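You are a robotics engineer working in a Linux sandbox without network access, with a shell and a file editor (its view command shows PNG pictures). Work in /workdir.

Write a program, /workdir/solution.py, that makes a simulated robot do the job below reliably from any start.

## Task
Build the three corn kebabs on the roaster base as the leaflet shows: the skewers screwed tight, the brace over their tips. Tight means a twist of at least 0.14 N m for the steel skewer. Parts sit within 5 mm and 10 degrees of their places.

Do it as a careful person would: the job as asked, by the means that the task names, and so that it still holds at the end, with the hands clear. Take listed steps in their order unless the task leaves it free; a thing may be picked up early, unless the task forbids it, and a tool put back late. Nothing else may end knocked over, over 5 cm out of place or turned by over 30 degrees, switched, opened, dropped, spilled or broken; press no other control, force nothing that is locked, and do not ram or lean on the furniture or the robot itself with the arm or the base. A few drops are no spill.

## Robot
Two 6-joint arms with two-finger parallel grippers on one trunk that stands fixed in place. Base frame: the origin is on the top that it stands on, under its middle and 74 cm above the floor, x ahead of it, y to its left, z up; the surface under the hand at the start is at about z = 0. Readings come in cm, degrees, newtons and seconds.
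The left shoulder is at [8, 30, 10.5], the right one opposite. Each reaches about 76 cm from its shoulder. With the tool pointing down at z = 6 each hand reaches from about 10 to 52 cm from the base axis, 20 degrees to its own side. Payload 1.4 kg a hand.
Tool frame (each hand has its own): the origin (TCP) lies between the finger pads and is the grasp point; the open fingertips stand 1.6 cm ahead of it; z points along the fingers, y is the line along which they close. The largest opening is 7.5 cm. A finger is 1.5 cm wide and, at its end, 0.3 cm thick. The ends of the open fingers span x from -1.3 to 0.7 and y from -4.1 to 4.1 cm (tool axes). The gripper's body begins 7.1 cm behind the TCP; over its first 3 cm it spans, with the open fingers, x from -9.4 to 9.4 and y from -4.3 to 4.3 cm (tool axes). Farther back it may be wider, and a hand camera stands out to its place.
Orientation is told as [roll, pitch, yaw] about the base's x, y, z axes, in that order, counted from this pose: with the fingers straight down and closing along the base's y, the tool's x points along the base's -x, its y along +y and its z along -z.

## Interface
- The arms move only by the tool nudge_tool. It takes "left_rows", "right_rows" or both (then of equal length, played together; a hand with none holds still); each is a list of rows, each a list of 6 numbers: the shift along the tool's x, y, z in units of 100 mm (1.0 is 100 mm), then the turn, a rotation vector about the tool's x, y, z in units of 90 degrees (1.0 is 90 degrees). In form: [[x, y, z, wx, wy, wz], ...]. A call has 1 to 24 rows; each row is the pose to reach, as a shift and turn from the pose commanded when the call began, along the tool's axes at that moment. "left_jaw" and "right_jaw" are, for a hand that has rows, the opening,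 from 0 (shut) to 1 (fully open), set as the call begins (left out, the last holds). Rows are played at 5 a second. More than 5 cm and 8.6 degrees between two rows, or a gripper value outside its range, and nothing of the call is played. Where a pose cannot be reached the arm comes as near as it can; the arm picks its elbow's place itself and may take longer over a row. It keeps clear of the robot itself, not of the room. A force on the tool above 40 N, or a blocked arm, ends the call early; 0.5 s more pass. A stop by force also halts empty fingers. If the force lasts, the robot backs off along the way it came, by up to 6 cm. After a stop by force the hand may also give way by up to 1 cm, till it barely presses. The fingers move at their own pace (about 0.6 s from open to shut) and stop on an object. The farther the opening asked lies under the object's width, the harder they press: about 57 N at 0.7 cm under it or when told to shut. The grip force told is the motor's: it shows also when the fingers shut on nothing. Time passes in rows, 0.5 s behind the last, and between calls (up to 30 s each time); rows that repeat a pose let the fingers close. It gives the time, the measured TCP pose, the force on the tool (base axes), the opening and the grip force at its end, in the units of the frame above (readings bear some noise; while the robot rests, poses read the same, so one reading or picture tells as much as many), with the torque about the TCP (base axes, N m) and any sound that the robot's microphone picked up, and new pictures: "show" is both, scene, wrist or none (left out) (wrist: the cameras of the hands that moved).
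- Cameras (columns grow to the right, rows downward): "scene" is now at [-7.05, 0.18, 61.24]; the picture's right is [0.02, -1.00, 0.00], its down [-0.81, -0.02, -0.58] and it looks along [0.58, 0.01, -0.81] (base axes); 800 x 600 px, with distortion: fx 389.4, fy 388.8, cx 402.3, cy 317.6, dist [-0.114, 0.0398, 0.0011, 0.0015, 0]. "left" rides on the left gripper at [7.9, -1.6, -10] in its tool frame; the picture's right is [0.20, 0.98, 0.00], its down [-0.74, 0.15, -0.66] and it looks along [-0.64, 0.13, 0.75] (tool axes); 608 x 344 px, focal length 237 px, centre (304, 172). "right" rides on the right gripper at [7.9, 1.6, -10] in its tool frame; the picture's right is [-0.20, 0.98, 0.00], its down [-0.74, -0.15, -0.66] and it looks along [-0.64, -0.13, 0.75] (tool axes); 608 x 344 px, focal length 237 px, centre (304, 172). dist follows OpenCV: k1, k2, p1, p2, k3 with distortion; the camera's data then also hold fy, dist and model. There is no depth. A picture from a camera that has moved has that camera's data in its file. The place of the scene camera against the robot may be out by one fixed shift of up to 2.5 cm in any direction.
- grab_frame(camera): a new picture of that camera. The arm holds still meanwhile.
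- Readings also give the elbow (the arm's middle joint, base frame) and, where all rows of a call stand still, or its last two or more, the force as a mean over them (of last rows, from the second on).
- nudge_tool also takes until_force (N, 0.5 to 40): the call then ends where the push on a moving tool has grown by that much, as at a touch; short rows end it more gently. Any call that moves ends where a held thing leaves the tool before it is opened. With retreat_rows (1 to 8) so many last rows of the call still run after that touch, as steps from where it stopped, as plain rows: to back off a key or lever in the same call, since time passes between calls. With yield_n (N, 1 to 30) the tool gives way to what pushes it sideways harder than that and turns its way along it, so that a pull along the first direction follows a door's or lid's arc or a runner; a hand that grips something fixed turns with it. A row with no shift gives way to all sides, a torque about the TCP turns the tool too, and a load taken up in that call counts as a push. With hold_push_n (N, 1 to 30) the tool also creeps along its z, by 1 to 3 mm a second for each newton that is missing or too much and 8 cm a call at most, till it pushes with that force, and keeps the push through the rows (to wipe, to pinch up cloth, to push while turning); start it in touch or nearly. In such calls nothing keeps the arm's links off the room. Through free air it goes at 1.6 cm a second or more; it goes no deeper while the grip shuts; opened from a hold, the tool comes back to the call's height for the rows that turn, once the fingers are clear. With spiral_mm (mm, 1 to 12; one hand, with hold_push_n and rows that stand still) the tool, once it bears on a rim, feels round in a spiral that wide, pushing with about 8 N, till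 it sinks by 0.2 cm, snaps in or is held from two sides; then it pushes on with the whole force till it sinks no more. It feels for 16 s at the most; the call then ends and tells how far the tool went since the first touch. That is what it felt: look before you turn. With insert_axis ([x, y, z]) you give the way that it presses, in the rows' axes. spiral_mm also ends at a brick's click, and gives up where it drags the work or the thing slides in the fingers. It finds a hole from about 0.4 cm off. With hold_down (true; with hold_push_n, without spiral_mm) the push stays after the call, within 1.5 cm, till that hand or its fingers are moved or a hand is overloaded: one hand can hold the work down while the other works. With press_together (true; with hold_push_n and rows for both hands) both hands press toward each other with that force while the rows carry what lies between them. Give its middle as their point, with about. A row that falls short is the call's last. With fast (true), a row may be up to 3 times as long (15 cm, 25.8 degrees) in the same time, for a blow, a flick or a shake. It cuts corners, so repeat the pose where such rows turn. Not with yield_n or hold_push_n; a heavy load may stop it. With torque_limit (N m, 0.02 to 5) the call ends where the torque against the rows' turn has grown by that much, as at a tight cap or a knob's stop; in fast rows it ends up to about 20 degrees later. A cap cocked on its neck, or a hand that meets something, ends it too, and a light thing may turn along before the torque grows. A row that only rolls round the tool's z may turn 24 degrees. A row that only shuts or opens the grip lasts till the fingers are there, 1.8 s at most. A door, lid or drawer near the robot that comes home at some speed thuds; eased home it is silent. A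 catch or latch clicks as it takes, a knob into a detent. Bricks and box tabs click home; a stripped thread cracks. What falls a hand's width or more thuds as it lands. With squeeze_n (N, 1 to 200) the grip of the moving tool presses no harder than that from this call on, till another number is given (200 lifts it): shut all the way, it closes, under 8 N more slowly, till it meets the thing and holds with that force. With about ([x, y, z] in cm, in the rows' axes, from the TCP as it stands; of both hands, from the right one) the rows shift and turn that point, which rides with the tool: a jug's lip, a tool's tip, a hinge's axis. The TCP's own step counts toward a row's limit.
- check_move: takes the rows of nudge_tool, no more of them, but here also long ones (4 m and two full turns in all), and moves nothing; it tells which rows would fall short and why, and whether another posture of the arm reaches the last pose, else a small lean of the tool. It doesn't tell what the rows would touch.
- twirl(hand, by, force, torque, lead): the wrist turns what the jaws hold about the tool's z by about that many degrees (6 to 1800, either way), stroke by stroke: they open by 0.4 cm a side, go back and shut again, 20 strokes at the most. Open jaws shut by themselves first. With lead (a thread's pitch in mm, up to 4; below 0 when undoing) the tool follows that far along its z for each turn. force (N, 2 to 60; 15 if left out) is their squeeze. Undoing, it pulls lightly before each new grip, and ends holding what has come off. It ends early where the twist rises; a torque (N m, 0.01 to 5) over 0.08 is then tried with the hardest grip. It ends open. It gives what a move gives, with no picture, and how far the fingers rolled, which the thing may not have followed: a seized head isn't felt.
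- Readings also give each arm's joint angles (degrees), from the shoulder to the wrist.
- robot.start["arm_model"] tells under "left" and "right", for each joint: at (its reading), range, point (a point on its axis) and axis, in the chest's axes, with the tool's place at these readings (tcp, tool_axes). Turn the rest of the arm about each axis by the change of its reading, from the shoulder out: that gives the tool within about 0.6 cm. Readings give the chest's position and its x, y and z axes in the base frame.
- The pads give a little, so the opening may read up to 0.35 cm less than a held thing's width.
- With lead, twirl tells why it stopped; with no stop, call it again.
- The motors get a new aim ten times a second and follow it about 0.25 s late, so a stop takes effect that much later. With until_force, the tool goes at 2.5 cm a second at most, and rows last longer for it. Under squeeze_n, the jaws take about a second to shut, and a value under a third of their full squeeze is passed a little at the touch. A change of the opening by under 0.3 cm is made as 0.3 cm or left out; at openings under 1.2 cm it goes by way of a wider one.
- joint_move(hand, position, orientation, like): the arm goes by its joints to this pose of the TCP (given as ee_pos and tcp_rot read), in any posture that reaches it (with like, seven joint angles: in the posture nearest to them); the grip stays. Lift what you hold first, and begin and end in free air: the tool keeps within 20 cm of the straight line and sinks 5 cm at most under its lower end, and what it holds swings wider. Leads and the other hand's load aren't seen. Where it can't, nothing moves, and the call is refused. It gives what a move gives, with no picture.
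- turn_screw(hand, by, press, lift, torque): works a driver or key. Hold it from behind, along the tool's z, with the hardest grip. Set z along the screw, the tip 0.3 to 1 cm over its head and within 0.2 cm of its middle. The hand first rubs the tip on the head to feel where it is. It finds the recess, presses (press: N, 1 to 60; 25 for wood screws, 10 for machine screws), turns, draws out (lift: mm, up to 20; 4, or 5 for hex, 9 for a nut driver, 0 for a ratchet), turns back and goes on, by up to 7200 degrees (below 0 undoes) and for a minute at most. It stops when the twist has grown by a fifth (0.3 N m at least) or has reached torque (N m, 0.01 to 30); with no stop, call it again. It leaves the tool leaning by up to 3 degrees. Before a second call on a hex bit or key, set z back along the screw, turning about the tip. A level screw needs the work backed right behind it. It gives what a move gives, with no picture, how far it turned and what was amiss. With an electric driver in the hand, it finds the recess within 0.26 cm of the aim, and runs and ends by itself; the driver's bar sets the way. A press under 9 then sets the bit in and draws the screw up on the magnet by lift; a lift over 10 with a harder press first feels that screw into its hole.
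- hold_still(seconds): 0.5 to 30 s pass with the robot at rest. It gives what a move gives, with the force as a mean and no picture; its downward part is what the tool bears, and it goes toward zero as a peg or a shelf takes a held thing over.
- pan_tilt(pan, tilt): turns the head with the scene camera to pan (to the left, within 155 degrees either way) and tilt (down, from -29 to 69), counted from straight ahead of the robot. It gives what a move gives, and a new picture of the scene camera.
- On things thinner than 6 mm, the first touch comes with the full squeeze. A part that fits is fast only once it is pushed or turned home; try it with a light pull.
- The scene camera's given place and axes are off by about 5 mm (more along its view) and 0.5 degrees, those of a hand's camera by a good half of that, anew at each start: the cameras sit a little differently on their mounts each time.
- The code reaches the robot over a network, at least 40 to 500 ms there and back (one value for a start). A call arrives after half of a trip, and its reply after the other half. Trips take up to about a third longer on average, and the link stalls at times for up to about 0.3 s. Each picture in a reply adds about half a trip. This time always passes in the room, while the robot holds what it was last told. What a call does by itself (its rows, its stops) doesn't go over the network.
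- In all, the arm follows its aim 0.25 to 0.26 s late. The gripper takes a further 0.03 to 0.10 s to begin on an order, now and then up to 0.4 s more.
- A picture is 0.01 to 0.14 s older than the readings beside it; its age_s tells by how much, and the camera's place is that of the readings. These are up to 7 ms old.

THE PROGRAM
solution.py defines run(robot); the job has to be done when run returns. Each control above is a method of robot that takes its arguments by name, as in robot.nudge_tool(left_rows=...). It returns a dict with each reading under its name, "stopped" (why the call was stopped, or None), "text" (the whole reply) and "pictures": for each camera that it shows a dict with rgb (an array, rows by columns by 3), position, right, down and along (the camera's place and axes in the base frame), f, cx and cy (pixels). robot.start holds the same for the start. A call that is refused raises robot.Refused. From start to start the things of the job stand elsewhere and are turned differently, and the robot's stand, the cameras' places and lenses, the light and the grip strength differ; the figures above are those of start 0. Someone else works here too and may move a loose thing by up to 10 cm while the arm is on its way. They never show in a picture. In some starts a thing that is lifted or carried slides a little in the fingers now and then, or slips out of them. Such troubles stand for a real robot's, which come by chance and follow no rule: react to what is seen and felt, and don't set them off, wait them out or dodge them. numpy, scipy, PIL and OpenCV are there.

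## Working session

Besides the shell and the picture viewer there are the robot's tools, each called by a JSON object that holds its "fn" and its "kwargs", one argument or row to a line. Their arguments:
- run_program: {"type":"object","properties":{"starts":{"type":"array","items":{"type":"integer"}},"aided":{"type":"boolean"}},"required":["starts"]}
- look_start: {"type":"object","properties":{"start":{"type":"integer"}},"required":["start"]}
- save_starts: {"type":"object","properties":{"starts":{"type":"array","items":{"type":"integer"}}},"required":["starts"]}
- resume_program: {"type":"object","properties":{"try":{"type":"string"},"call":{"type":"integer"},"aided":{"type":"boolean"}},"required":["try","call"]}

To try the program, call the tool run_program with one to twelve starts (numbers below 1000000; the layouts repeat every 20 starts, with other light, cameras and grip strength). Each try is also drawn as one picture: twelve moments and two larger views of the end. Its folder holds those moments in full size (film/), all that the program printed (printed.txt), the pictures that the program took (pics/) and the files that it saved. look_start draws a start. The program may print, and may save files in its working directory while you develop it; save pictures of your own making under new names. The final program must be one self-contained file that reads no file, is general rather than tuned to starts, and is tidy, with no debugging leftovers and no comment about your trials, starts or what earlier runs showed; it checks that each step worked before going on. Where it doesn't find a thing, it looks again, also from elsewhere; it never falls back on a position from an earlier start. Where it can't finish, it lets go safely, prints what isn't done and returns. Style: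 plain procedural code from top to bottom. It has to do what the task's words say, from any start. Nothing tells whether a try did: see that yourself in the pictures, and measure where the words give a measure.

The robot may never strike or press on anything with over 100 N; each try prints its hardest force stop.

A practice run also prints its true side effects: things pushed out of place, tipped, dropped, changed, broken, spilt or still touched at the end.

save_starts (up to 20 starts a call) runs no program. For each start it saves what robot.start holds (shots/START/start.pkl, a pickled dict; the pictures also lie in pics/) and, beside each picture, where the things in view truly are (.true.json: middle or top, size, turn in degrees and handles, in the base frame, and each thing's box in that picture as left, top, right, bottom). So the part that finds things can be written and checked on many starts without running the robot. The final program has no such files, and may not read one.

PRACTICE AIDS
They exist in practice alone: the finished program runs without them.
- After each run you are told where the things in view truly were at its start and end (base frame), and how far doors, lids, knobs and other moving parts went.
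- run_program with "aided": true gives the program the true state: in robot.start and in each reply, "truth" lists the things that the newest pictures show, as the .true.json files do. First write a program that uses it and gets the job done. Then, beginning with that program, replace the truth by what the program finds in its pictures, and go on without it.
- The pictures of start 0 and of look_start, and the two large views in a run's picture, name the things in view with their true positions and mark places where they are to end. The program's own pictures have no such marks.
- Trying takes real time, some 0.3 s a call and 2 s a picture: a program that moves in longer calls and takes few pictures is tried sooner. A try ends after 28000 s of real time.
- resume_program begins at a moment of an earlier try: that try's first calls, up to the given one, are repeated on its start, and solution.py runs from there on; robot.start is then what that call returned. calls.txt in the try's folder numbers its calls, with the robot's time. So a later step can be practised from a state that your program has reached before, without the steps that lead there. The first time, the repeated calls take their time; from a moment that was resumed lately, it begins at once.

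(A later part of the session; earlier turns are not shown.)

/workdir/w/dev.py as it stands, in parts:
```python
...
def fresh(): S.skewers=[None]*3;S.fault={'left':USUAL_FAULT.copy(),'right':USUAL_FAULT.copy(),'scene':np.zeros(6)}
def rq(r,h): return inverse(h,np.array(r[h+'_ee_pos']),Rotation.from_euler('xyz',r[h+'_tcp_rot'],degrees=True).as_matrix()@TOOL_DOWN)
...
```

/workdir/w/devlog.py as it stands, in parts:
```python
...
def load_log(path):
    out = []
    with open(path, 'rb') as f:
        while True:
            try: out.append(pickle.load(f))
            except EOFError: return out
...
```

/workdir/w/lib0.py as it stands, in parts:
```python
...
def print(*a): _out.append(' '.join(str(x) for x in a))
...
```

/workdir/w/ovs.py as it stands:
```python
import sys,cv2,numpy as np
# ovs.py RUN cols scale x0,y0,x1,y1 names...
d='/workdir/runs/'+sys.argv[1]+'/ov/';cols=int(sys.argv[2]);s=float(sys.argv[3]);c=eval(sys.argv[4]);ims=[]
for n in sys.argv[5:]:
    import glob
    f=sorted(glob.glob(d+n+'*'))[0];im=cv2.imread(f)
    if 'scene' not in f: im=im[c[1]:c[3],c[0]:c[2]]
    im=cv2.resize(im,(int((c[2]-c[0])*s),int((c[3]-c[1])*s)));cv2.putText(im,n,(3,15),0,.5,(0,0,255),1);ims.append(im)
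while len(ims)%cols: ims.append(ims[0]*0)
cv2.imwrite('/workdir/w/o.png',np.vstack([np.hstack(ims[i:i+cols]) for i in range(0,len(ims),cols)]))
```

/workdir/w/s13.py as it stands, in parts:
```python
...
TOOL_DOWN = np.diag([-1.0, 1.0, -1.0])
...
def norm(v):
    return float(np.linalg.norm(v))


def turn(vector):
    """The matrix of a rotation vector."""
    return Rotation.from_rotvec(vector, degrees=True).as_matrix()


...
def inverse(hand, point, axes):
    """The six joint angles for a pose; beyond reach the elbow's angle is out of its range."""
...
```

```bash
cd /workdir; grep -E "held|site|TRIAL" runs/016_start0/out.txt | cut -c1-200 | head -24; cat > w/t21.py <<'E'
exec(open('/workdir/w/dev.py').read())
for k in (0,2,5):
    L=load_log('/workdir/runs/016_start%d/log.pkl'%k);last=None;o=[]
    for n,e in enumerate(L):
        for t in e[2].get('truth') or []:
            if t['name']=='roaster base' and (t['centre'],t['yaw'])!=last: last=(t['centre'],t['yaw']);o.append((n,*last[0][:2],last[1]))
    print(k,o)
E
python3 w/t21.py; ls runs/016_start0/ov | head -20;  python3 w/ovs.py 016_start0 2 0.75 0,0,1216,688 008[0-2]_right1 008[3-4]_right1 0086_right4 011[0-9]_right4
```

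```text
    held skewer n 81 slip [-0.   -0.   -0.14 -0.72 -3.87 -0.05] share 0.556 0.56 at [ 38.46 -18.36   1.08  -3.32  -0.85  -0.06] true-est [0.03 0.06 0.18]
    held skewer n 83 slip [-0.03 -0.03 -1.89  0.16 -2.35  0.02] share 0.664 0.49 at [ 37.96 -18.43   1.87  -0.95  -0.89   0.11] true-est [-0.55 -0.16  0.18]
TRIAL 0 0 own n 85
    held skewer n 87 slip [-0.01 -0.03 -2.24 -0.21 -6.74  0.02] share 0.519 0.52 at [37.76 -0.56  4.44 -2.81 -1.7  19.71] true-est [-0.43 -0.34  0.52]
    site [-0.03 -0.05 -1.82  0.27 -1.21  0.05 -0.03 -0.07  0.04 -0.04  0.   -0.12] shares [0.69 0.67 0.57 0.7 ] off [-0.25 -0.63  2.6 ]
    held skewer n 92 slip [-0.03 -0.05 -1.86  0.2  -1.86  0.03] share 0.681 0.68 at [37.55 -0.33  2.55 -0.27 -0.38 19.57] true-est [-0.52 -0.13  0.2 ]
    site [-0.04 -0.04 -1.81  0.18 -0.85 -0.01 -0.11  0.04  0.05 -0.03 -0.01 -0.03] shares [0.65 0.71 0.59 0.66] off [-0.1   0.04  0.36]
    held skewer n 101 slip [-0.03 -0.06 -1.88  0.07 -2.23  0.04] share 0.769 0.77 at [37.77 -0.24  2.52 -1.03 -0.97 19.65] true-est [-0.55 -0.24  0.14]
    site [-0.04 -0.05 -1.83  0.11 -1.14  0.01 -0.12  0.01  0.01 -0.04 -0.01 -0.04] shares [0.66 0.64 0.57 0.65] off [0.1  0.08 0.28]
    held skewer n 110 slip [-0.03 -0.05 -1.89  0.1  -2.34  0.03] share 0.715 0.71 at [37.32 -0.59  2.44 -0.34  0.02 19.77] true-est [-0.38 -0.22  0.11]
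    site [-0.04 -0.04 -1.82  0.11 -1.14 -0.   -0.06 -0.02  0.01 -0.04 -0.01 -0.01] shares [0.63 0.64 0.57 0.65] off [-0.29 -0.3   0.22]
    held skewer n 119 slip [-0.02 -0.03 -1.93  0.41 -0.    0.01] share 0.636 0.64 at [37.69 -0.3   1.32  0.81  0.28 19.38] true-est [-0.29 -0.33  0.23]
    site [-0.03 -0.03 -1.88  0.55  0.91 -0.01  0.02  0.    0.02 -0.09 -0.1  -0.16] shares [0.71 0.36 0.64 0.64] off [ 0.23  0.12 -0.9 ]
TRIAL 0 0 built n 121
    held skewer n 123 slip [-0.03 -0.05 -1.88  0.45  0.87  0.01] share 0.678 0.68 at [36.98 -1.03  3.05  2.68  1.89 19.56] true-est [-0.39 -0.2   0.21]
    site [-0.05 -0.05 -1.83  0.46  1.98 -0.01 -0.04 -0.    0.04 -0.08 -0.12 -0.22] shares [0.71 0.67 0.52 0.68] off [-0.57 -0.59  0.86]
    held skewer n 132 slip [-0.03 -0.08 -1.9   0.43  0.59  0.05] share 0.667 0.67 at [37.68 -0.45  2.78 -1.28 -0.85 19.6 ] true-est [-0.43 -0.15  0.18]
    site [-0.04 -0.07 -1.84  0.43  1.92  0.01 -0.03  0.05  0.07 -0.09 -0.13 -0.18] shares [0.59 0.76 0.48 0.69] off [0.13 0.02 0.61]
    held skewer n 141 slip [-0.03 -0.07 -1.91  0.52  0.33  0.04] share 0.715 0.71 at [37.3  -0.54  2.37 -0.65 -0.75 19.58] true-est [-0.42 -0.27  0.18]
    site [-0.04 -0.07 -1.82  0.52  2.14 -0.01 -0.02 -0.01  0.05 -0.09 -0.12 -0.28] shares [0.64 0.68 0.51 0.68] off [-0.28 -0.17  0.21]
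    held skewer n 151 slip [-0.03 -0.04 -1.89 -0.02  1.01  0.01] share 0.683 0.68 at [37.19 -0.86  2.31 -0.37  0.58 19.55] true-est [-0.54 -0.2   0.14]
    site [-0.04 -0.04 -1.85  0.1   1.9   0.01 -0.12  0.09  0.03 -0.07 -0.13 -0.19] shares [0.66 0.51 0.54 0.68] off [-0.42 -0.31  0.09]
    held skewer n 163 slip [-0.01 -0.05 -2.18  1.24  5.42 -0.06] share 0.629 0.48 at [38.02 -0.12  1.01 -2.79 -2.58 13.82] true-est [-0.29 -0.38  0.56]
    site [-0.01 -0.06 -2.19  1.26  5.29 -0.06  0.11 -0.06  0.12 -0.16 -0.17 -0.  ] shares [0.62 0.07 0.3  0.57] off [ 0.82  0.37 -1.17]
0 [(0, 32.3, -0.3, -91.0), (115, 32.3, -0.4, -92.0), (120, 32.3, -0.5, -92.0), (161, 32.2, -0.6, -93.0), (164, 31.8, -0.8, -95.0), (168, 31.1, -1.3, -100.0)]
2 [(0, 39.3, 4.6, -92.0), (144, 39.3, 4.6, -93.0), (147, 39.1, 4.3, -94.0), (204, 39.1, 4.4, -94.0), (207, 39.0, 4.3, -94.0), (211, 38.6, 4.0, -96.0), (322, 38.7, 4.0, -96.0), (340, 38.6, 4.0, -96.0)]
5 [(0, 40.0, -0.5, -98.0), (113, 39.3, -1.0, -101.0), (349, 39.4, -1.0, -101.0)]
0081_right1.jpg
0083_right1.jpg
0087_right1.jpg
0087_right4.jpg
0087_scene4.jpg
0092_right1.jpg
0092_right4.jpg
0092_scene4.jpg
0101_right1.jpg
0101_right4.jpg
0101_scene4.jpg
0110_right1.jpg
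0110_right4.jpg
0110_scene4.jpg
0119_right1.jpg
0119_right4.jpg
0119_scene4.jpg
0123_right1.jpg
0123_right4.jpg
0123_scene4.jpgTraceback (most recent call last):
  File "/workdir/w/ovs.py", line 6, in <module>
    f=sorted(glob.glob(d+n+'*'))[0];im=cv2.imread(f)
      ~~~~~~~~~~~~~~~~~~~~~~~~~~^^^
IndexError: list index out of range
```

```bash
cd /workdir; python3 w/ovs.py 016_start0 2 0.75 0,0,1216,688 0081_right1 0083_right1 0087_right4 0087_scene4 0092_right4 0119_right4
```

```text
(no output)
```

View /workdir/w/o.png

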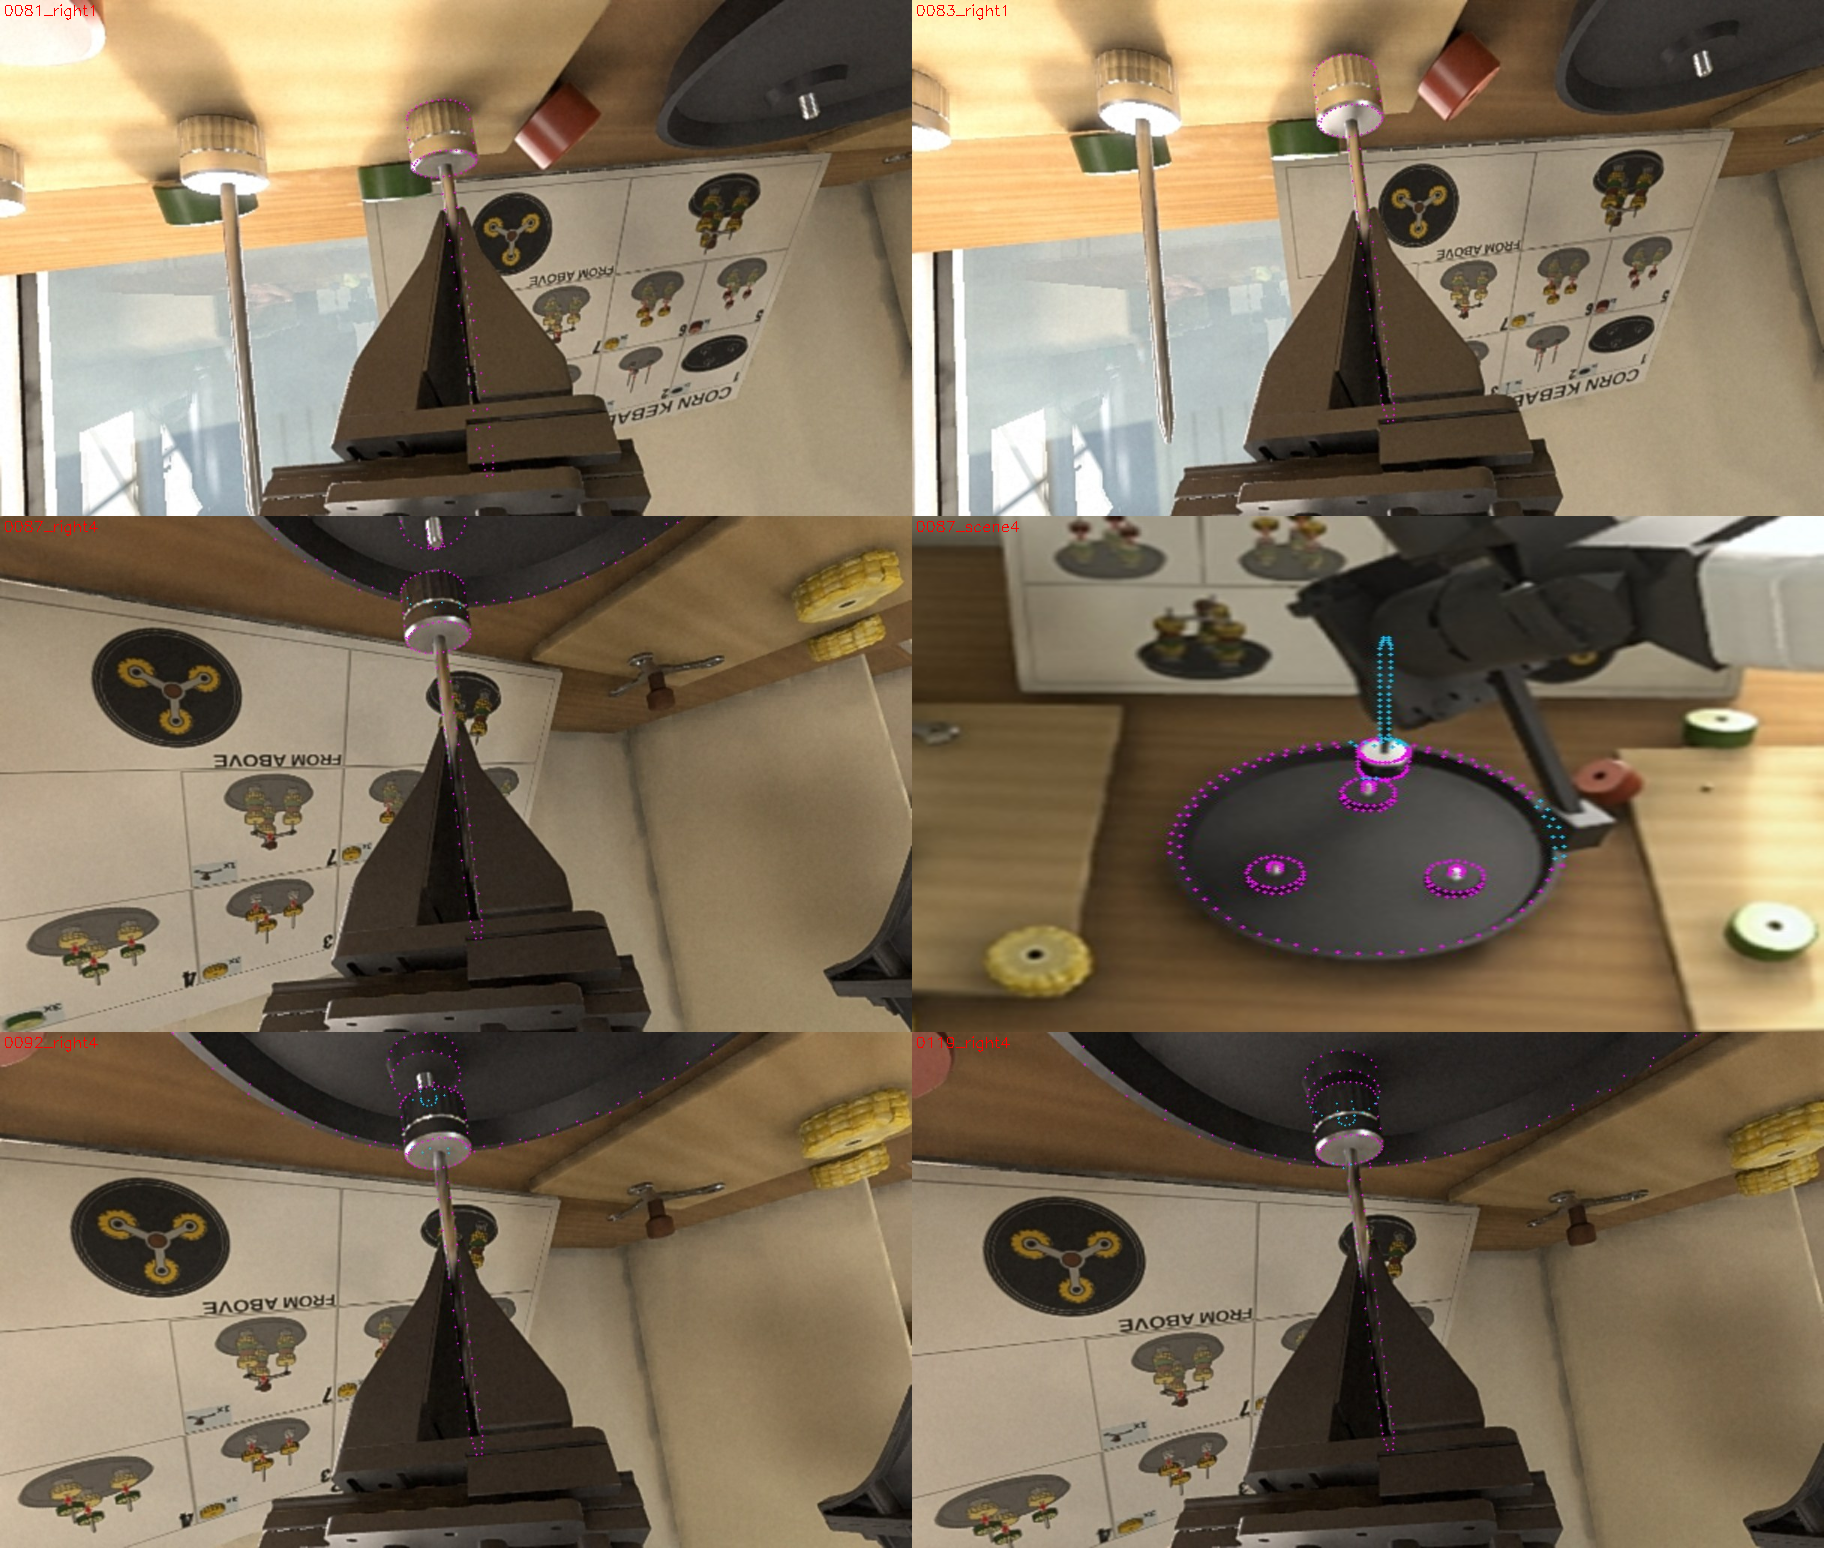

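```bash
cd /workdir; cat > w/t21.py <<'E'
exec(open('/workdir/w/dev.py').read())
for name,a,b in (('016_start0',78,170),('016_start5',78,118),('015_start0',78,100)):
    L=load_log('/workdir/runs/%s/log.pkl'%name);print(name)
    for n,e in list(enumerate(L))[a:b]:
        r=e[2]
        if 'time' in r: last=r
        T=[t for t in r.get('truth') or [] if t['name']=='steel skewer' and norm(np.array(t['centre'][:2])-last['right_ee_pos'][:2])<3]
        B=[(t['centre'][:2],t['yaw']) for t in r.get('truth') or [] if t['name']=='roaster base']
        if e[0]=='grab_frame' and T: print(n,last['right_ee_pos'],last['right_tcp_rot'],last['right_ft_force'],{k:v for k,v in T[0].items() if k in('centre','tilt','foot_top_z','yaw')},B)
        elif e[0]!='grab_frame' and name=='016_start5' and n>100: print(n,e[0],len(e[1].get('right_rows',[])),last['right_ee_pos'],last['right_ft_force'])
E
python3 w/t21.py | cut -c1-220
```

```text
016_start0
79 [37.79, -18.6, 6.26] [-1.1, -43.7, 22.5] [0.8, 0.7, -0.4] {'centre': [38.1, -18.4, 8.0], 'yaw': -87.0, 'tilt': 0, 'foot_top_z': [1.2, 14.7]} [([32.3, -0.3], -91.0)]
81 [37.81, -18.62, 6.27] [-1.1, -43.8, 22.5] [0.5, -0.7, 0.5] {'centre': [38.1, -18.4, 8.0], 'yaw': -88.0, 'tilt': 0, 'foot_top_z': [1.2, 14.7]} [([32.3, -0.3], -91.0)]
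83 [37.51, -18.69, 8.83] [-1.1, -43.1, 22.6] [0.2, 0.0, -1.3] {'centre': [37.3, -18.7, 8.8], 'yaw': -84.0, 'tilt': 3, 'foot_top_z': [2.0, 15.6]} [([32.3, -0.3], -91.0)]
86 [37.2, -1.1, 11.88] [-1.6, -40.9, 42.5] [-0.2, -1.6, -0.7] {'centre': [37.0, -1.1, 11.7], 'yaw': -64.0, 'tilt': 1, 'foot_top_z': [4.9, 18.5]} [([32.3, -0.3], -91.0)]
87 [37.2, -1.1, 11.88] [-1.6, -40.9, 42.5] [-0.2, -1.6, -0.7] {'centre': [37.0, -1.1, 11.7], 'yaw': -64.0, 'tilt': 1, 'foot_top_z': [4.9, 18.5]} [([32.3, -0.3], -91.0)]
91 [37.28, -0.68, 9.6] [-1.5, -43.0, 42.3] [2.2, 2.1, 0.7] {'centre': [37.0, -0.5, 9.5], 'yaw': -64.0, 'tilt': 3, 'foot_top_z': [2.7, 16.3]} [([32.3, -0.3], -91.0)]
92 [37.28, -0.68, 9.6] [-1.5, -43.0, 42.3] [2.2, 2.1, 0.7] {'centre': [37.0, -0.5, 9.5], 'yaw': -64.0, 'tilt': 3, 'foot_top_z': [2.7, 16.3]} [([32.3, -0.3], -91.0)]
100 [37.41, -0.66, 9.58] [-1.4, -43.6, 42.3] [-0.5, 0.3, -1.4] {'centre': [37.1, -0.6, 9.4], 'yaw': -64.0, 'tilt': 3, 'foot_top_z': [2.6, 16.2]} [([32.3, -0.3], -91.0)]
101 [37.41, -0.66, 9.58] [-1.4, -43.6, 42.3] [-0.5, 0.3, -1.4] {'centre': [37.1, -0.6, 9.4], 'yaw': -64.0, 'tilt': 3, 'foot_top_z': [2.6, 16.2]} [([32.3, -0.3], -91.0)]
109 [37.05, -0.89, 9.52] [-1.8, -42.3, 42.7] [-0.5, -0.6, -2.3] {'centre': [36.9, -0.8, 9.3], 'yaw': -64.0, 'tilt': 2, 'foot_top_z': [2.5, 16.1]} [([32.3, -0.3], -91.0)]
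110 [37.05, -0.89, 9.52] [-1.8, -42.3, 42.7] [-0.5, -0.6, -2.3] {'centre': [36.9, -0.8, 9.3], 'yaw': -64.0, 'tilt': 2, 'foot_top_z': [2.5, 16.1]} [([32.3, -0.3], -91.0)]
118 [37.55, -0.6, 8.43] [-1.6, -43.6, 42.2] [2.7, 1.5, -1.1] {'centre': [37.5, -0.6, 8.3], 'yaw': -66.0, 'tilt': 0, 'foot_top_z': [1.5, 15.0]} [([32.3, -0.4], -92.0)]
119 [37.55, -0.6, 8.43] [-1.6, -43.6, 42.2] [2.7, 1.5, -1.1] {'centre': [37.5, -0.6, 8.3], 'yaw': -66.0, 'tilt': 0, 'foot_top_z': [1.5, 15.0]} [([32.3, -0.4], -92.0)]
122 [37.05, -1.12, 10.11] [-1.6, -42.0, 42.4] [-1.4, -1.2, -1.0] {'centre': [36.9, -1.0, 10.0], 'yaw': -66.0, 'tilt': 1, 'foot_top_z': [3.2, 16.8]} [([32.3, -0.5], -92.0)]
123 [37.05, -1.12, 10.11] [-1.6, -42.0, 42.4] [-1.4, -1.2, -1.0] {'centre': [36.9, -1.0, 10.0], 'yaw': -66.0, 'tilt': 1, 'foot_top_z': [3.2, 16.8]} [([32.3, -0.5], -92.0)]
131 [37.27, -0.85, 9.82] [-2.5, -46.5, 43.0] [1.0, 0.8, -0.3] {'centre': [37.1, -0.7, 9.7], 'yaw': -66.0, 'tilt': 3, 'foot_top_z': [2.9, 16.5]} [([32.3, -0.5], -92.0)]
132 [37.27, -0.85, 9.82] [-2.5, -46.5, 43.0] [1.0, 0.8, -0.3] {'centre': [37.1, -0.7, 9.7], 'yaw': -66.0, 'tilt': 3, 'foot_top_z': [2.9, 16.5]} [([32.3, -0.5], -92.0)]
140 [36.96, -0.93, 9.43] [-2.1, -45.7, 42.7] [-0.3, -0.9, -1.3] {'centre': [36.8, -0.9, 9.3], 'yaw': -66.0, 'tilt': 2, 'foot_top_z': [2.5, 16.1]} [([32.3, -0.5], -92.0)]
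141 [36.96, -0.93, 9.43] [-2.1, -45.7, 42.7] [-0.3, -0.9, -1.3] {'centre': [36.8, -0.9, 9.3], 'yaw': -66.0, 'tilt': 2, 'foot_top_z': [2.5, 16.1]} [([32.3, -0.5], -92.0)]
150 [36.9, -1.12, 9.35] [-2.5, -45.3, 43.0] [-1.3, -1.0, -1.1] {'centre': [36.6, -1.0, 9.2], 'yaw': -66.0, 'tilt': 2, 'foot_top_z': [2.4, 16.0]} [([32.3, -0.5], -92.0)]
151 [36.9, -1.12, 9.35] [-2.5, -45.3, 43.0] [-1.3, -1.0, -1.1] {'centre': [36.6, -1.0, 9.2], 'yaw': -66.0, 'tilt': 2, 'foot_top_z': [2.4, 16.0]} [([32.3, -0.5], -92.0)]
162 [37.35, -0.73, 8.23] [-3.4, -53.5, 37.9] [0.5, -3.2, 5.8] {'centre': [37.4, -0.8, 8.3], 'yaw': -71.0, 'tilt': 0, 'foot_top_z': [1.5, 15.0]} [([32.2, -0.6], -93.0)]
163 [37.35, -0.73, 8.23] [-3.4, -53.5, 37.9] [0.5, -3.2, 5.8] {'centre': [37.4, -0.8, 8.3], 'yaw': -71.0, 'tilt': 0, 'foot_top_z': [1.5, 15.0]} [([32.2, -0.6], -93.0)]
166 [37.08, -1.27, 8.5] [-3.1, -50.3, 37.1] [5.8, 5.3, -4.6] {'centre': [37.0, -1.2, 8.3], 'yaw': -71.0, 'tilt': 0, 'foot_top_z': [1.5, 15.0]} [([31.8, -0.8], -95.0)]
167 [37.08, -1.27, 8.5] [-3.1, -50.3, 37.1] [5.8, 5.3, -4.6] {'centre': [37.0, -1.2, 8.3], 'yaw': -71.0, 'tilt': 0, 'foot_top_z': [1.5, 15.0]} [([31.8, -0.8], -95.0)]
016_start5
80 [43.57, -18.95, 6.26] [0.3, -43.8, 20.0] [-0.1, 0.4, -0.1] {'centre': [44.0, -18.7, 8.0], 'yaw': -90.0, 'tilt': 0, 'foot_top_z': [1.2, 14.7]} [([40.0, -0.5], -98.0)]
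82 [43.65, -19.0, 6.27] [0.6, -44.0, 19.9] [-0.5, 1.1, -0.1] {'centre': [44.1, -18.8, 8.0], 'yaw': -90.0, 'tilt': 0, 'foot_top_z': [1.2, 14.7]} [([40.0, -0.5], -98.0)]
84 [43.2, -19.11, 8.72] [0.8, -42.4, 19.8] [0.1, 0.8, -2.0] {'centre': [43.6, -18.9, 10.3], 'yaw': -90.0, 'tilt': 2, 'foot_top_z': [3.5, 17.1]} [([40.0, -0.5], -98.0)]
86 [44.64, -1.65, 9.83] [0.0, -43.8, 39.9] [-1.5, -1.0, -1.6] {'centre': [45.0, -1.3, 11.3], 'yaw': -70.0, 'tilt': 1, 'foot_top_z': [4.6, 18.1]} [([40.0, -0.5], -98.0)]
87 [44.64, -1.65, 9.83] [0.0, -43.8, 39.9] [-1.5, -1.0, -1.6] {'centre': [45.0, -1.3, 11.3], 'yaw': -70.0, 'tilt': 1, 'foot_top_z': [4.6, 18.1]} [([40.0, -0.5], -98.0)]
91 [44.86, -1.39, 7.72] [-1.1, -44.4, 40.5] [-1.7, -1.3, -2.2] {'centre': [45.2, -1.1, 9.2], 'yaw': -71.0, 'tilt': 1, 'foot_top_z': [2.4, 16.0]} [([40.0, -0.5], -98.0)]
92 [44.86, -1.39, 7.72] [-1.1, -44.4, 40.5] [-1.7, -1.3, -2.2] {'centre': [45.2, -1.1, 9.2], 'yaw': -71.0, 'tilt': 1, 'foot_top_z': [2.4, 16.0]} [([40.0, -0.5], -98.0)]
97 [44.88, -1.59, 7.85] [1.5, -45.0, 38.9] [0.3, 0.0, -2.0] {'centre': [45.1, -1.2, 9.3], 'yaw': -70.0, 'tilt': 1, 'foot_top_z': [2.5, 16.1]} [([40.0, -0.5], -98.0)]
98 [44.88, -1.59, 7.85] [1.5, -45.0, 38.9] [0.3, 0.0, -2.0] {'centre': [45.1, -1.2, 9.3], 'yaw': -70.0, 'tilt': 1, 'foot_top_z': [2.5, 16.1]} [([40.0, -0.5], -98.0)]
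101 nudge_tool 1 [44.87, -1.64, 7.88] [1.9, 1.7, -0.6]
102 nudge_tool 1 [45.08, -1.64, 7.99] [1.2, 0.9, -0.3]
103 nudge_tool 1 [44.74, -1.72, 7.92] [-0.5, 0.7, -0.9]
104 nudge_tool 1 [44.93, -1.67, 8.19] [2.0, 1.8, -0.9]
105 nudge_tool 1 [45.0, -1.59, 8.18] [0.4, 0.6, -1.4]
106 [45.0, -1.59, 8.18] [1.9, -41.2, 38.6] [0.4, 0.6, -1.4] {'centre': [45.3, -1.2, 9.6], 'yaw': -71.0, 'tilt': 3, 'foot_top_z': [2.8, 16.4]} [([40.0, -0.5], -98.0)]
107 [45.0, -1.59, 8.18] [1.9, -41.2, 38.6] [0.4, 0.6, -1.4] {'centre': [45.3, -1.2, 9.6], 'yaw': -71.0, 'tilt': 3, 'foot_top_z': [2.8, 16.4]} [([40.0, -0.5], -98.0)]
108 nudge_tool 5 [45.08, -1.53, 6.93] [0.5, 0.3, -0.5]
109 nudge_tool 11 [44.94, -1.64, 6.76] [-5.7, -2.0, -0.8]
110 nudge_tool 3 [44.91, -1.65, 6.8] [1.9, 1.7, 0.2]
111 [44.91, -1.65, 6.8] [1.0, -40.8, 39.8] [1.9, 1.7, 0.2] {'centre': [45.2, -1.2, 8.3], 'yaw': -74.0, 'tilt': 0, 'foot_top_z': [1.5, 15.0]} [([40.0, -0.5], -98.0)]
112 [44.91, -1.65, 6.8] [1.0, -40.8, 39.8] [1.9, 1.7, 0.2] {'centre': [45.2, -1.2, 8.3], 'yaw': -74.0, 'tilt': 0, 'foot_top_z': [1.5, 15.0]} [([40.0, -0.5], -98.0)]
113 nudge_tool 5 [44.26, -2.41, 7.09] [-1.5, -2.0, -3.5]
114 joint_move 0 [44.27, -2.35, 7.63] [0.0, -0.1, -2.7]
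115 [44.27, -2.35, 7.63] [1.1, -37.6, 39.2] [0.0, -0.1, -2.7] {'centre': [44.5, -2.0, 9.0], 'yaw': -76.0, 'tilt': 0, 'foot_top_z': [2.3, 15.8]} [([39.3, -1.0], -101.0)]
116 [44.27, -2.35, 7.63] [1.1, -37.6, 39.2] [0.0, -0.1, -2.7] {'centre': [44.5, -2.0, 9.0], 'yaw': -76.0, 'tilt': 0, 'foot_top_z': [2.3, 15.8]} [([39.3, -1.0], -101.0)]
117 nudge_tool 4 [44.8, -1.89, 9.88] [-0.2, 0.3, -1.8]
015_start0
80 [37.75, -18.55, 9.12] [-0.5, -29.7, 22.4] [0.8, -0.7, -0.6] {'centre': [38.1, -18.4, 8.0], 'yaw': -87.0, 'tilt': 0, 'foot_top_z': [1.2, 14.7]} [([32.3, -0.3], -91.0)]
82 [37.75, -18.56, 9.11] [-0.5, -29.6, 22.3] [-0.2, -0.2, 0.3] {'centre': [38.1, -18.4, 8.0], 'yaw': -87.0, 'tilt': 0, 'foot_top_z': [1.2, 14.7]} [([32.3, -0.3], -91.0)]
84 [37.39, -18.72, 11.56] [-0.5, -28.8, 22.2] [-0.8, 0.2, -2.4] {'centre': [37.7, -18.5, 10.4], 'yaw': -87.0, 'tilt': 1, 'foot_top_z': [3.6, 17.1]} [([32.3, -0.3], -91.0)]
87 [36.98, -0.77, 13.07] [-0.6, -28.4, 42.0] [-1.3, -2.1, -1.9] {'centre': [37.1, -0.4, 11.7], 'yaw': -68.0, 'tilt': 1, 'foot_top_z': [4.9, 18.5]} [([32.3, -0.3], -91.0)]
88 [36.98, -0.77, 13.07] [-0.6, -28.4, 42.0] [-1.3, -2.1, -1.9] {'centre': [37.1, -0.4, 11.7], 'yaw': -68.0, 'tilt': 1, 'foot_top_z': [4.9, 18.5]} [([32.3, -0.3], -91.0)]
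92 [37.44, -0.72, 10.92] [0.1, -28.2, 41.8] [0.5, 1.5, -0.9] {'centre': [37.5, -0.3, 9.6], 'yaw': -67.0, 'tilt': 2, 'foot_top_z': [2.8, 16.4]} [([32.3, -0.3], -91.0)]
93 [37.44, -0.72, 10.92] [0.1, -28.2, 41.8] [0.5, 1.5, -0.9] {'centre': [37.5, -0.3, 9.6], 'yaw': -67.0, 'tilt': 2, 'foot_top_z': [2.8, 16.4]} [([32.3, -0.3], -91.0)]
95 [37.28, -0.92, 10.34] [0.2, -28.3, 41.8] [-1.9, -1.4, 4.1] {'centre': [37.3, -0.5, 9.1], 'yaw': -67.0, 'tilt': 2, 'foot_top_z': [2.3, 15.8]} [([32.3, -0.3], -91.0)]
97 [37.25, -1.01, 11.85] [0.2, -27.6, 41.8] [-1.1, -0.2, -0.7] {'centre': [37.3, -0.6, 10.5], 'yaw': -67.0, 'tilt': 2, 'foot_top_z': [3.7, 17.3]} [([32.3, -0.3], -91.0)]
98 [37.25, -1.01, 11.85] [0.2, -27.6, 41.8] [-1.1, -0.2, -0.7] {'centre': [37.3, -0.6, 10.5], 'yaw': -67.0, 'tilt': 2, 'foot_top_z': [3.7, 17.3]} [([32.3, -0.3], -91.0)]
```

```bash
cd /workdir; cat w/lag.py; cat > w/t22.py <<'E'
exec(open('/workdir/w/dev.py').read())
name,hand,a,b=sys.argv[1],sys.argv[2],int(sys.argv[3]),int(sys.argv[4])
L=load_log('/workdir/runs/%s/log.pkl'%name);fresh()
cmd=None
for n,e in enumerate(L):
    nm,kw,r=e
    if nm=='joint_move' and kw['hand']==hand:
        cmd=(np.array(kw['position']),Rotation.from_euler('xyz',kw['orientation'],degrees=True).as_matrix()@TOOL_DOWN);k=0
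    elif hand+'_rows' in kw and cmd is not None:
        row=np.array(kw[hand+'_rows'][-1]);cmd=(cmd[0]+cmd[1]@row[:3]*10,cmd[1]@turn(row[3:]*90));k=len(kw[hand+'_rows'])
    else: continue
    qc=inverse(hand,*cmd);q=rq(r,hand)
    if a<=n<=b: print(n,k,'dcmd',qc-pc,'dq',q-pq,'lag',qc-q,'F',r[hand+'_ft_force'])
    pc,pq=qc,q
E
python3 w/t22.py 016_start5 right 84 110;python3 w/t22.py 015_start1 right 84 152
```

```text
exec(open('w/dev.py').read())
def told(r,h): return np.array(r[h+'_ee_pos']),Rotation.from_euler('xyz',r[h+'_tcp_rot'],degrees=True).as_matrix()@TOOL_DOWN
def track(run,h,zero=True):
    L=load_log(run+'/log.pkl');p,A=told(L[0][2],h)
    if zero: A=TOOL_DOWN.copy()
    out=[]
    for n,(name,kw,r) in enumerate(L[1:],1):
        if name=='joint_move' and kw['hand']==h:
            p=np.array(kw['position']);A=Rotation.from_euler('xyz',kw['orientation'],degrees=True).as_matrix()@TOOL_DOWN
        if h+'_rows' in kw:
            qs=[inverse(h,p,A)]+[inverse(h,p+A@np.array(w[:3])*10,A@turn(np.array(w[3:])*90)) for w in kw[h+'_rows']]
            w=np.array(kw[h+'_rows'][-1]);p,A=p+A@w[:3]*10,A@turn(w[3:]*90)
            if r['stopped']: p,A=told(r,h);continue
            out.append((n,np.array(qs),rq(r,h),np.delete(np.array(r[h+'_joint angles']),2),r))
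    return out
if __name__=='__main__':
    T=track(sys.argv[1],sys.argv[2])
    for i,(n,qs,q,qj,r) in enumerate(T):
        if int(sys.argv[3])<=n<=int(sys.argv[4]): print(n,len(qs)-1,'dcmd',qs[-1]-qs[0],'dq',q-T[i-1][2],'lag',qs[-1]-q)
85 8 dcmd [ 20.58  18.26 -22.4    3.13  -0.94  -0.11] dq [ 20.52  17.87 -22.53   3.2   -1.    -0.38] lag [ 0.15 -0.23 -0.15 -0.91 -0.08  0.07] F [-1.5, -1.0, -1.6]
88 5 dcmd [ 0.24  1.74  4.15 -5.07 -0.79 -0.07] dq [ 0.26  1.27  3.78 -5.19 -0.6   0.09] lag [ 0.12  0.24  0.23 -0.79 -0.27 -0.09] F [0.7, -1.1, 2.2]
89 1 dcmd [-0.03 -0.09 -0.67 -0.46  0.02  0.12] dq [-0.16  0.14 -0.17 -0.17 -0.05  0.03] lag [ 0.26  0.   -0.28 -1.07 -0.2   0.  ] F [1.5, 1.3, -0.5]
90 1 dcmd [ 0.13 -0.43 -0.02 -0.29  0.07  0.09] dq [ 0.33  0.06 -0.26 -0.12 -0.3  -0.04] lag [ 0.06 -0.49 -0.04 -1.24  0.17  0.13] F [-1.7, -1.3, -2.2]
93 3 dcmd [-1.04 -0.29  1.    0.08  2.06 -1.11] dq [-0.69 -0.23  0.65 -0.33  1.73 -0.58] lag [-0.29 -0.56  0.31 -0.84  0.5  -0.41] F [-0.1, 0.4, -1.2]
94 1 dcmd [-0.17 -0.29  0.05 -0.4   0.2  -0.12] dq [-0.36 -0.18  0.39 -0.39  0.57 -0.25] lag [-0.1  -0.67 -0.03 -0.85  0.14 -0.28] F [0.3, -0.5, -1.8]
95 1 dcmd [ 0.38 -0.12 -0.56 -0.01 -0.68  0.59] dq [ 0.32 -0.1  -0.31  0.18 -0.66  0.12] lag [-0.04 -0.69 -0.28 -1.04  0.12  0.2 ] F [-1.1, -0.3, -2.3]
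96 1 dcmd [-0.18 -0.02 -0.03 -0.19  0.36  0.02] dq [-0.29 -0.04  0.02 -0.15  0.58  0.27] lag [ 0.07 -0.67 -0.33 -1.09 -0.1  -0.05] F [0.3, 0.0, -2.0]
99 3 dcmd [-0.01 -0.18 -1.27  2.98  0.01  0.01] dq [-0.03 -0.22 -0.75  2.08 -0.    0.01] lag [ 0.09 -0.64 -0.85 -0.19 -0.09 -0.05] F [0.0, -0.2, -1.5]
100 3 dcmd [-0.29  3.65 -4.98  6.09  0.41  0.45] dq [-0.05  3.02 -5.55  6.45  0.    0.3 ] lag [-0.14 -0.   -0.27 -0.56  0.32  0.1 ] F [0.1, 1.2, -1.1]
101 1 dcmd [-0.02 -0.53  0.15 -0.89  0.06 -0.45] dq [ 0.   -0.09  0.12 -0.53  0.13 -0.25] lag [-0.17 -0.44 -0.25 -0.91  0.25 -0.09] F [1.9, 1.7, -0.6]
102 1 dcmd [-0.03 -0.24  0.02 -0.35 -0.07  0.09] dq [-0.12 -0.04  0.04 -0.51 -0.06 -0.01] lag [-0.07 -0.65 -0.27 -0.75  0.25 -0.  ] F [1.2, 0.9, -0.3]
103 1 dcmd [ 0.26 -0.21 -0.02  1.1  -0.01  0.09] dq [ 0.15 -0.1  -0.09  1.01  0.06  0.15] lag [ 0.04 -0.75 -0.2  -0.65  0.18 -0.06] F [-0.5, 0.7, -0.9]
104 1 dcmd [-0.05 -0.1   0.07 -0.85 -0.06 -0.06] dq [-0.07 -0.16 -0.11 -0.34 -0.05 -0.12] lag [ 0.06 -0.7  -0.01 -1.16  0.17  0.  ] F [2.0, 1.8, -0.9]
105 1 dcmd [ 0.02  0.06  0.45 -0.51 -0.01  0.06] dq [ 0.03 -0.04  0.29 -0.64  0.   -0.04] lag [ 0.06 -0.6   0.15 -1.02  0.15  0.1 ] F [0.4, 0.6, -1.4]
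108 5 dcmd [ 0.02  1.65  2.11 -1.83 -0.02 -0.02] dq [-0.    0.61  2.35 -3.46  0.06  0.13] lag [ 0.08  0.44 -0.09  0.6   0.07 -0.05] F [0.5, 0.3, -0.5]
109 11 dcmd [-0.31  0.52 -1.44  0.67  0.06  0.25] dq [ 0.13  0.42 -0.76  1.45 -0.26  0.63] lag [-0.37  0.54 -0.77 -0.17  0.39 -0.43] F [-5.7, -2.0, -0.8]
110 3 dcmd [ 0.28 -0.91  1.34 -0.35 -0.24 -0.28] dq [ 0.03 -0.22  0.31 -0.3  -0.04  0.04] lag [-0.11 -0.15  0.26 -0.23  0.19 -0.76] F [1.9, 1.7, 0.2]
84 8 dcmd [ 18.53  23.24 -38.29  17.01  -4.    -7.63] dq [ 18.25  21.89 -36.78  15.93  -3.75  -7.7 ] lag [ 0.13  0.65 -1.62  0.38 -0.26  0.06] F [-1.9, -1.7, -1.3]
87 5 dcmd [-0.16 -1.05  7.11 -5.8   0.62 -0.41] dq [-0.05 -0.01  5.84 -5.16  0.2  -0.18] lag [ 0.02 -0.4  -0.35 -0.26  0.16 -0.18] F [0.6, 0.4, 0.8]
88 1 dcmd [-0.18 -0.19 -0.77  0.07  0.15  0.12] dq [ 0.1   0.05 -1.26  0.51  0.02  0.03] lag [-0.26 -0.64  0.14 -0.69  0.28 -0.1 ] F [-3.6, -3.7, -3.1]
89 1 dcmd [-0.17 -0.24  0.61 -0.44  0.1   0.08] dq [-0.23 -0.14  0.09 -0.16  0.09  0.03] lag [-0.2  -0.73  0.65 -0.97  0.3  -0.05] F [1.3, -0.3, -1.2]
92 1 dcmd [-0.07  1.36 -1.35  1.49 -0.41  0.14] dq [-0.12  0.49 -0.22  0.55 -0.01  0.16] lag [-0.15  0.14 -0.49 -0.03 -0.1  -0.07] F [-3.0, -2.6, -1.8]
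93 1 dcmd [ 0.32 -0.52 -0.07 -0.53 -0.22 -0.04] dq [ 0.01  0.2  -1.13  0.63 -0.04  0.01] lag [ 0.16 -0.58  0.57 -1.18 -0.28 -0.12] F [2.6, 2.2, -0.7]
94 1 dcmd [ 0.07 -0.39  1.06 -0.99 -0.1  -0.05] dq [ 0.17 -0.5   2.03 -1.61 -0.24 -0.06] lag [ 0.06 -0.47 -0.39 -0.56 -0.14 -0.11] F [1.7, 2.5, 1.0]
95 1 dcmd [-0.25  0.11 -0.97  1.38  0.46  0.01] dq [-0.27  0.09 -0.69  1.14  0.59  0.03] lag [ 0.08 -0.45 -0.68 -0.31 -0.27 -0.13] F [1.0, 2.0, -0.3]
96 1 dcmd [ 0.18  0.02 -0.28 -0.51 -0.45 -0.02] dq [ 0.28 -0.19 -0.   -0.58 -0.32 -0.03] lag [-0.02 -0.24 -0.96 -0.25 -0.4  -0.11] F [0.9, 1.5, -0.8]
97 1 dcmd [-0.18  0.65 -0.28  0.07 -0.13  0.01] dq [-0.22  0.44 -1.1   0.38 -0.17  0.12] lag [ 0.02 -0.03 -0.14 -0.56 -0.36 -0.22] F [-1.3, -0.9, -2.3]
98 1 dcmd [ 0.18 -0.4   1.21 -0.32  0.04 -0.11] dq [ 0.27  0.02  1.13 -0.43 -0.26 -0.1 ] lag [-0.07 -0.45 -0.06 -0.45 -0.06 -0.24] F [1.7, 1.6, -0.1]
101 3 dcmd [-0.02  1.14 -4.36  3.93 -0.01  0.03] dq [-0.11  0.44 -3.38  3.43  0.07 -0.2 ] lag [ 0.02  0.25 -1.03  0.05 -0.14 -0.01] F [-1.9, -0.6, -2.9]
102 3 dcmd [ 0.13 -0.93  3.7  -3.3   0.44 -0.22] dq [ 0.02 -0.08  2.73 -2.6   0.35 -0.12] lag [ 0.13 -0.61 -0.06 -0.66 -0.06 -0.12] F [3.1, 2.0, 0.8]
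103 1 dcmd [ 0.03 -0.42 -0.67 -0.33  0.04  0.43] dq [ 0.   -0.34 -0.12 -0.45  0.24  0.31] lag [ 0.15 -0.69 -0.62 -0.53 -0.25 -0.01] F [-0.3, -0.1, -2.1]
104 1 dcmd [ 0.02 -0.08 -0.36  0.13 -0.19 -0.36] dq [ 0.06 -0.19 -0.19 -0.12 -0.22 -0.29] lag [ 0.11 -0.58 -0.79 -0.28 -0.22 -0.07] F [-3.7, -3.3, -3.2]
107 3 dcmd [ 0.   -0.43  3.08 -1.2  -0.23  0.03] dq [ 0.13 -0.35  2.23 -0.96 -0.17  0.02] lag [-0.01 -0.65  0.06 -0.53 -0.28 -0.06] F [3.4, 4.2, 0.3]
108 1 dcmd [-0.24 -0.31 -0.67 -0.2  -0.01  0.1 ] dq [-0.23 -0.24 -0.06 -0.28 -0.11  0.15] lag [-0.02 -0.72 -0.55 -0.44 -0.19 -0.1 ] F [1.1, 2.2, 0.0]
109 1 dcmd [ 0.18 -0.07 -0.3   0.09  0.1  -0.04] dq [ 0.26 -0.26 -0.41 -0.15  0.09 -0.01] lag [-0.11 -0.53 -0.45 -0.21 -0.17 -0.13] F [4.3, 3.6, 0.1]
110 1 dcmd [-0.2   0.92  0.1   0.64  0.01 -0.03] dq [-0.28  0.21  0.31  0.28 -0.02 -0.06] lag [-0.02  0.17 -0.65  0.15 -0.14 -0.1 ] F [-3.4, -2.9, -2.4]
111 1 dcmd [ 0.2  -0.02 -0.2  -0.05  0.03  0.03] dq [ 0.    0.32 -0.36  0.14  0.05  0.08] lag [ 0.17 -0.17 -0.49 -0.04 -0.16 -0.15] F [3.6, 3.5, 1.1]
112 1 dcmd [ 0.08 -0.37  0.16 -0.35 -0.02 -0.05] dq [ 0.09 -0.05  0.12 -0.28  0.04 -0.07] lag [ 0.16 -0.5  -0.46 -0.1  -0.22 -0.12] F [2.1, 4.3, -0.3]
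113 1 dcmd [-0.01 -0.3   0.04  0.09 -0.06  0.02] dq [ 0.1  -0.04 -0.01  0.26 -0.08 -0.01] lag [ 0.05 -0.75 -0.41 -0.27 -0.2  -0.09] F [-0.2, -0.2, -1.0]
114 5 dcmd [ 0.01 -0.3   4.43 -3.36 -0.03 -0.02] dq [ 0.07 -1.34  3.24 -2.39 -0.08 -0.03] lag [-0.01  0.29  0.78 -1.23 -0.14 -0.08] F [1.0, -0.2, 3.1]
116 5 dcmd [-0.04  1.6  -7.4   6.31 -0.01  0.05] dq [-0.12  1.47 -5.22  4.66  0.05  0.06] lag [ 0.07  0.42 -1.4   0.42 -0.2  -0.09] F [-3.2, -3.3, -3.3]
119 4 dcmd [ 0.43 -4.86 11.48 -9.9  -1.23  0.26] dq [ 0.34 -3.97  9.82 -8.64 -1.17  0.04] lag [ 0.17 -0.47  0.26 -0.84 -0.26  0.13] F [1.7, 1.3, 0.4]
120 1 dcmd [ 0.02 -0.14 -0.16 -0.51  0.04  0.11] dq [-0.08 -0.1   0.28 -0.77 -0.07  0.2 ] lag [ 0.27 -0.5  -0.18 -0.57 -0.16  0.05] F [4.1, 3.6, 0.5]
121 1 dcmd [ 0.1  -0.03 -0.52  1.03  0.11 -0.08] dq [ 0.3  -0.05  0.04  0.41 -0.01 -0.11] lag [ 0.07 -0.49 -0.73  0.05 -0.04  0.07] F [-2.0, -2.3, -2.6]
122 1 dcmd [-0.36  0.01 -0.48 -0.4   0.12  0.03] dq [-0.18  0.12 -1.51  0.58  0.05  0.11] lag [-0.11 -0.6   0.3  -0.92  0.02 -0.01] F [-1.5, -1.3, -1.9]
123 1 dcmd [-0.02 -0.11  1.03 -0.72  0.06 -0.09] dq [ 0.03 -0.1   0.94 -0.84 -0.01 -0.02] lag [-0.16 -0.61  0.4  -0.81  0.09 -0.08] F [-0.1, -0.1, 0.8]
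124 1 dcmd [-0.05 -0.01  0.1   0.11  0.07 -0.06] dq [-0.06  0.05  0.14 -0.09  0.04  0.04] lag [-0.15 -0.67  0.35 -0.6   0.13 -0.18] F [-0.9, -1.0, -1.4]
125 1 dcmd [ 0.01 -0.06 -0.04  1.    0.04 -0.11] dq [-0.11 -0.18  0.53  0.34  0.18 -0.03] lag [-0.03 -0.55 -0.22  0.06 -0.01 -0.25] F [2.3, 2.4, 0.0]
128 3 dcmd [-0.01  0.82 -3.65  2.73 -0.03  0.02] dq [-0.13  0.32 -3.03  2.6   0.1   0.03] lag [ 0.08 -0.05 -0.83  0.19 -0.14 -0.26] F [-0.9, -0.5, -2.1]
129 3 dcmd [-0.41  2.76 -2.68  2.18  1.12 -0.03] dq [-0.21  2.47 -2.79  2.15  0.74 -0.01] lag [-0.12  0.24 -0.72  0.21  0.23 -0.28] F [-1.2, -1.4, -1.2]
130 1 dcmd [ 0.03 -0.09 -0.3  -0.12 -0.07 -0.1 ] dq [ 0.06  0.33 -0.68  0.44 -0.06 -0.33] lag [-0.14 -0.17 -0.34 -0.35  0.22 -0.05] F [-1.0, -0.6, -1.5]
131 1 dcmd [-0.03 -0.44  0.97 -0.56 -0.01  0.46] dq [-0.02 -0.12  0.81 -0.68  0.14  0.46] lag [-0.15 -0.49 -0.18 -0.23  0.07 -0.06] F [3.5, 3.2, 0.4]
132 1 dcmd [-0.   -0.29 -0.5   0.12 -0.4  -0.36] dq [-0.1  -0.21 -0.1   0.01 -0.07 -0.25] lag [-0.05 -0.57 -0.58 -0.12 -0.26 -0.17] F [0.2, 0.5, -1.9]
133 1 dcmd [ 0.24 -0.08 -0.33  0.11 -0.08  0.01] dq [ 0.25 -0.06 -0.24  0.2  -0.13 -0.21] lag [-0.06 -0.59 -0.67 -0.2  -0.22  0.05] F [-0.5, -0.1, -1.0]
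134 1 dcmd [-0.18 -0.02 -0.09 -0.09  0.04  0.35] dq [-0.13  0.13 -0.49  0.16 -0.01  0.21] lag [-0.11 -0.74 -0.28 -0.46 -0.17  0.19] F [-1.0, -0.4, -1.5]
137 3 dcmd [ 0.36 -0.96  3.92 -2.55 -0.63 -0.  ] dq [ 0.24 -1.11  3.33 -2.38 -0.39  0.06] lag [ 0.01 -0.59  0.31 -0.62 -0.41  0.12] F [3.4, 3.7, 0.5]
138 1 dcmd [-0.02 -0.26 -0.11 -0.29 -0.12 -0.06] dq [ 0.04 -0.19  0.48 -0.46 -0.24 -0.03] lag [-0.05 -0.67 -0.28 -0.45 -0.29  0.09] F [-1.6, -2.0, -2.7]
139 1 dcmd [-0.1  -0.07 -0.59  0.82  0.59 -0.03] dq [-0.21 -0.31  0.08  0.    0.23 -0.07] lag [ 0.06 -0.43 -0.95  0.37  0.07  0.12] F [1.8, 0.5, -0.7]
140 1 dcmd [ 0.18  0.87 -0.67  0.17 -0.11  0.04] dq [ 0.25  0.25 -0.68  0.44 -0.03  0.13] lag [-0.01  0.19 -0.94  0.09 -0.02  0.03] F [-1.7, -2.0, -1.7]
141 1 dcmd [-0.18 -0.01  0.01 -0.57 -0.08 -0.09] dq [-0.17  0.1  -0.24  0.13 -0.02 -0.03] lag [-0.03  0.08 -0.69 -0.61 -0.08 -0.04] F [-1.8, -0.7, -1.3]
142 1 dcmd [ 0.18 -0.11  1.19 -0.41 -0.07 -0.06] dq [ 0.04 -0.    0.72 -0.5  -0.05  0.04] lag [ 0.12 -0.03 -0.22 -0.51 -0.1  -0.14] F [2.7, 2.4, 0.9]
143 1 dcmd [ 0.03 -0.11 -0.5   0.1  -0.02 -0.11] dq [ 0.06 -0.08  0.07  0.    0.12  0.03] lag [ 0.08 -0.06 -0.79 -0.41 -0.24 -0.29] F [-1.6, -1.3, -1.3]
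146 3 dcmd [ 0.3  -1.98  4.12 -2.85 -0.47  0.2 ] dq [ 0.25 -1.21  2.37 -2.02 -0.46 -0.08] lag [ 0.13 -0.82  0.95 -1.25 -0.24 -0.01] F [1.5, 1.1, 0.7]
147 1 dcmd [-0.   -0.49  0.53 -0.87 -0.01  0.03] dq [ 0.01 -0.55  1.35 -1.4  -0.06  0.03] lag [ 0.13 -0.77  0.14 -0.72 -0.19 -0.01] F [2.2, 1.0, -0.6]
148 1 dcmd [-0.01  0.05 -1.21  1.4   0.05  0.  ] dq [ 0.08 -0.04 -1.09  1.24 -0.13 -0.07] lag [ 0.04 -0.68  0.03 -0.56 -0.02  0.07] F [2.8, 3.0, -0.7]
149 1 dcmd [-0.22  0.09  0.5  -0.76  0.37  0.08] dq [-0.1   0.1   0.29 -0.51  0.19  0.  ] lag [-0.08 -0.68  0.24 -0.81  0.17  0.15] F [-0.6, -1.5, -0.1]
150 1 dcmd [ 0.01 -0.01 -0.01 -0.25 -0.01  0.08] dq [-0.11  0.   -0.09  0.09  0.05  0.09] lag [ 0.03 -0.69  0.32 -1.15  0.11  0.13] F [-0.6, -0.7, -1.2]
151 1 dcmd [ 0.17 -0.01  0.08 -0.34 -0.06 -0.02] dq [ 0.12 -0.24  0.73 -0.99  0.04  0.19] lag [ 0.09 -0.47 -0.32 -0.51  0.01 -0.07] F [0.1, 0.7, -0.6]
152 5 dcmd [ 0.02 -0.02  3.13 -2.09 -0.06 -0.03] dq [-0.12 -0.34  2.81 -2.59  0.05 -0.23] lag [ 0.22 -0.15 -0.   -0.   -0.09  0.14] F [3.0, 1.4, 1.6]
```

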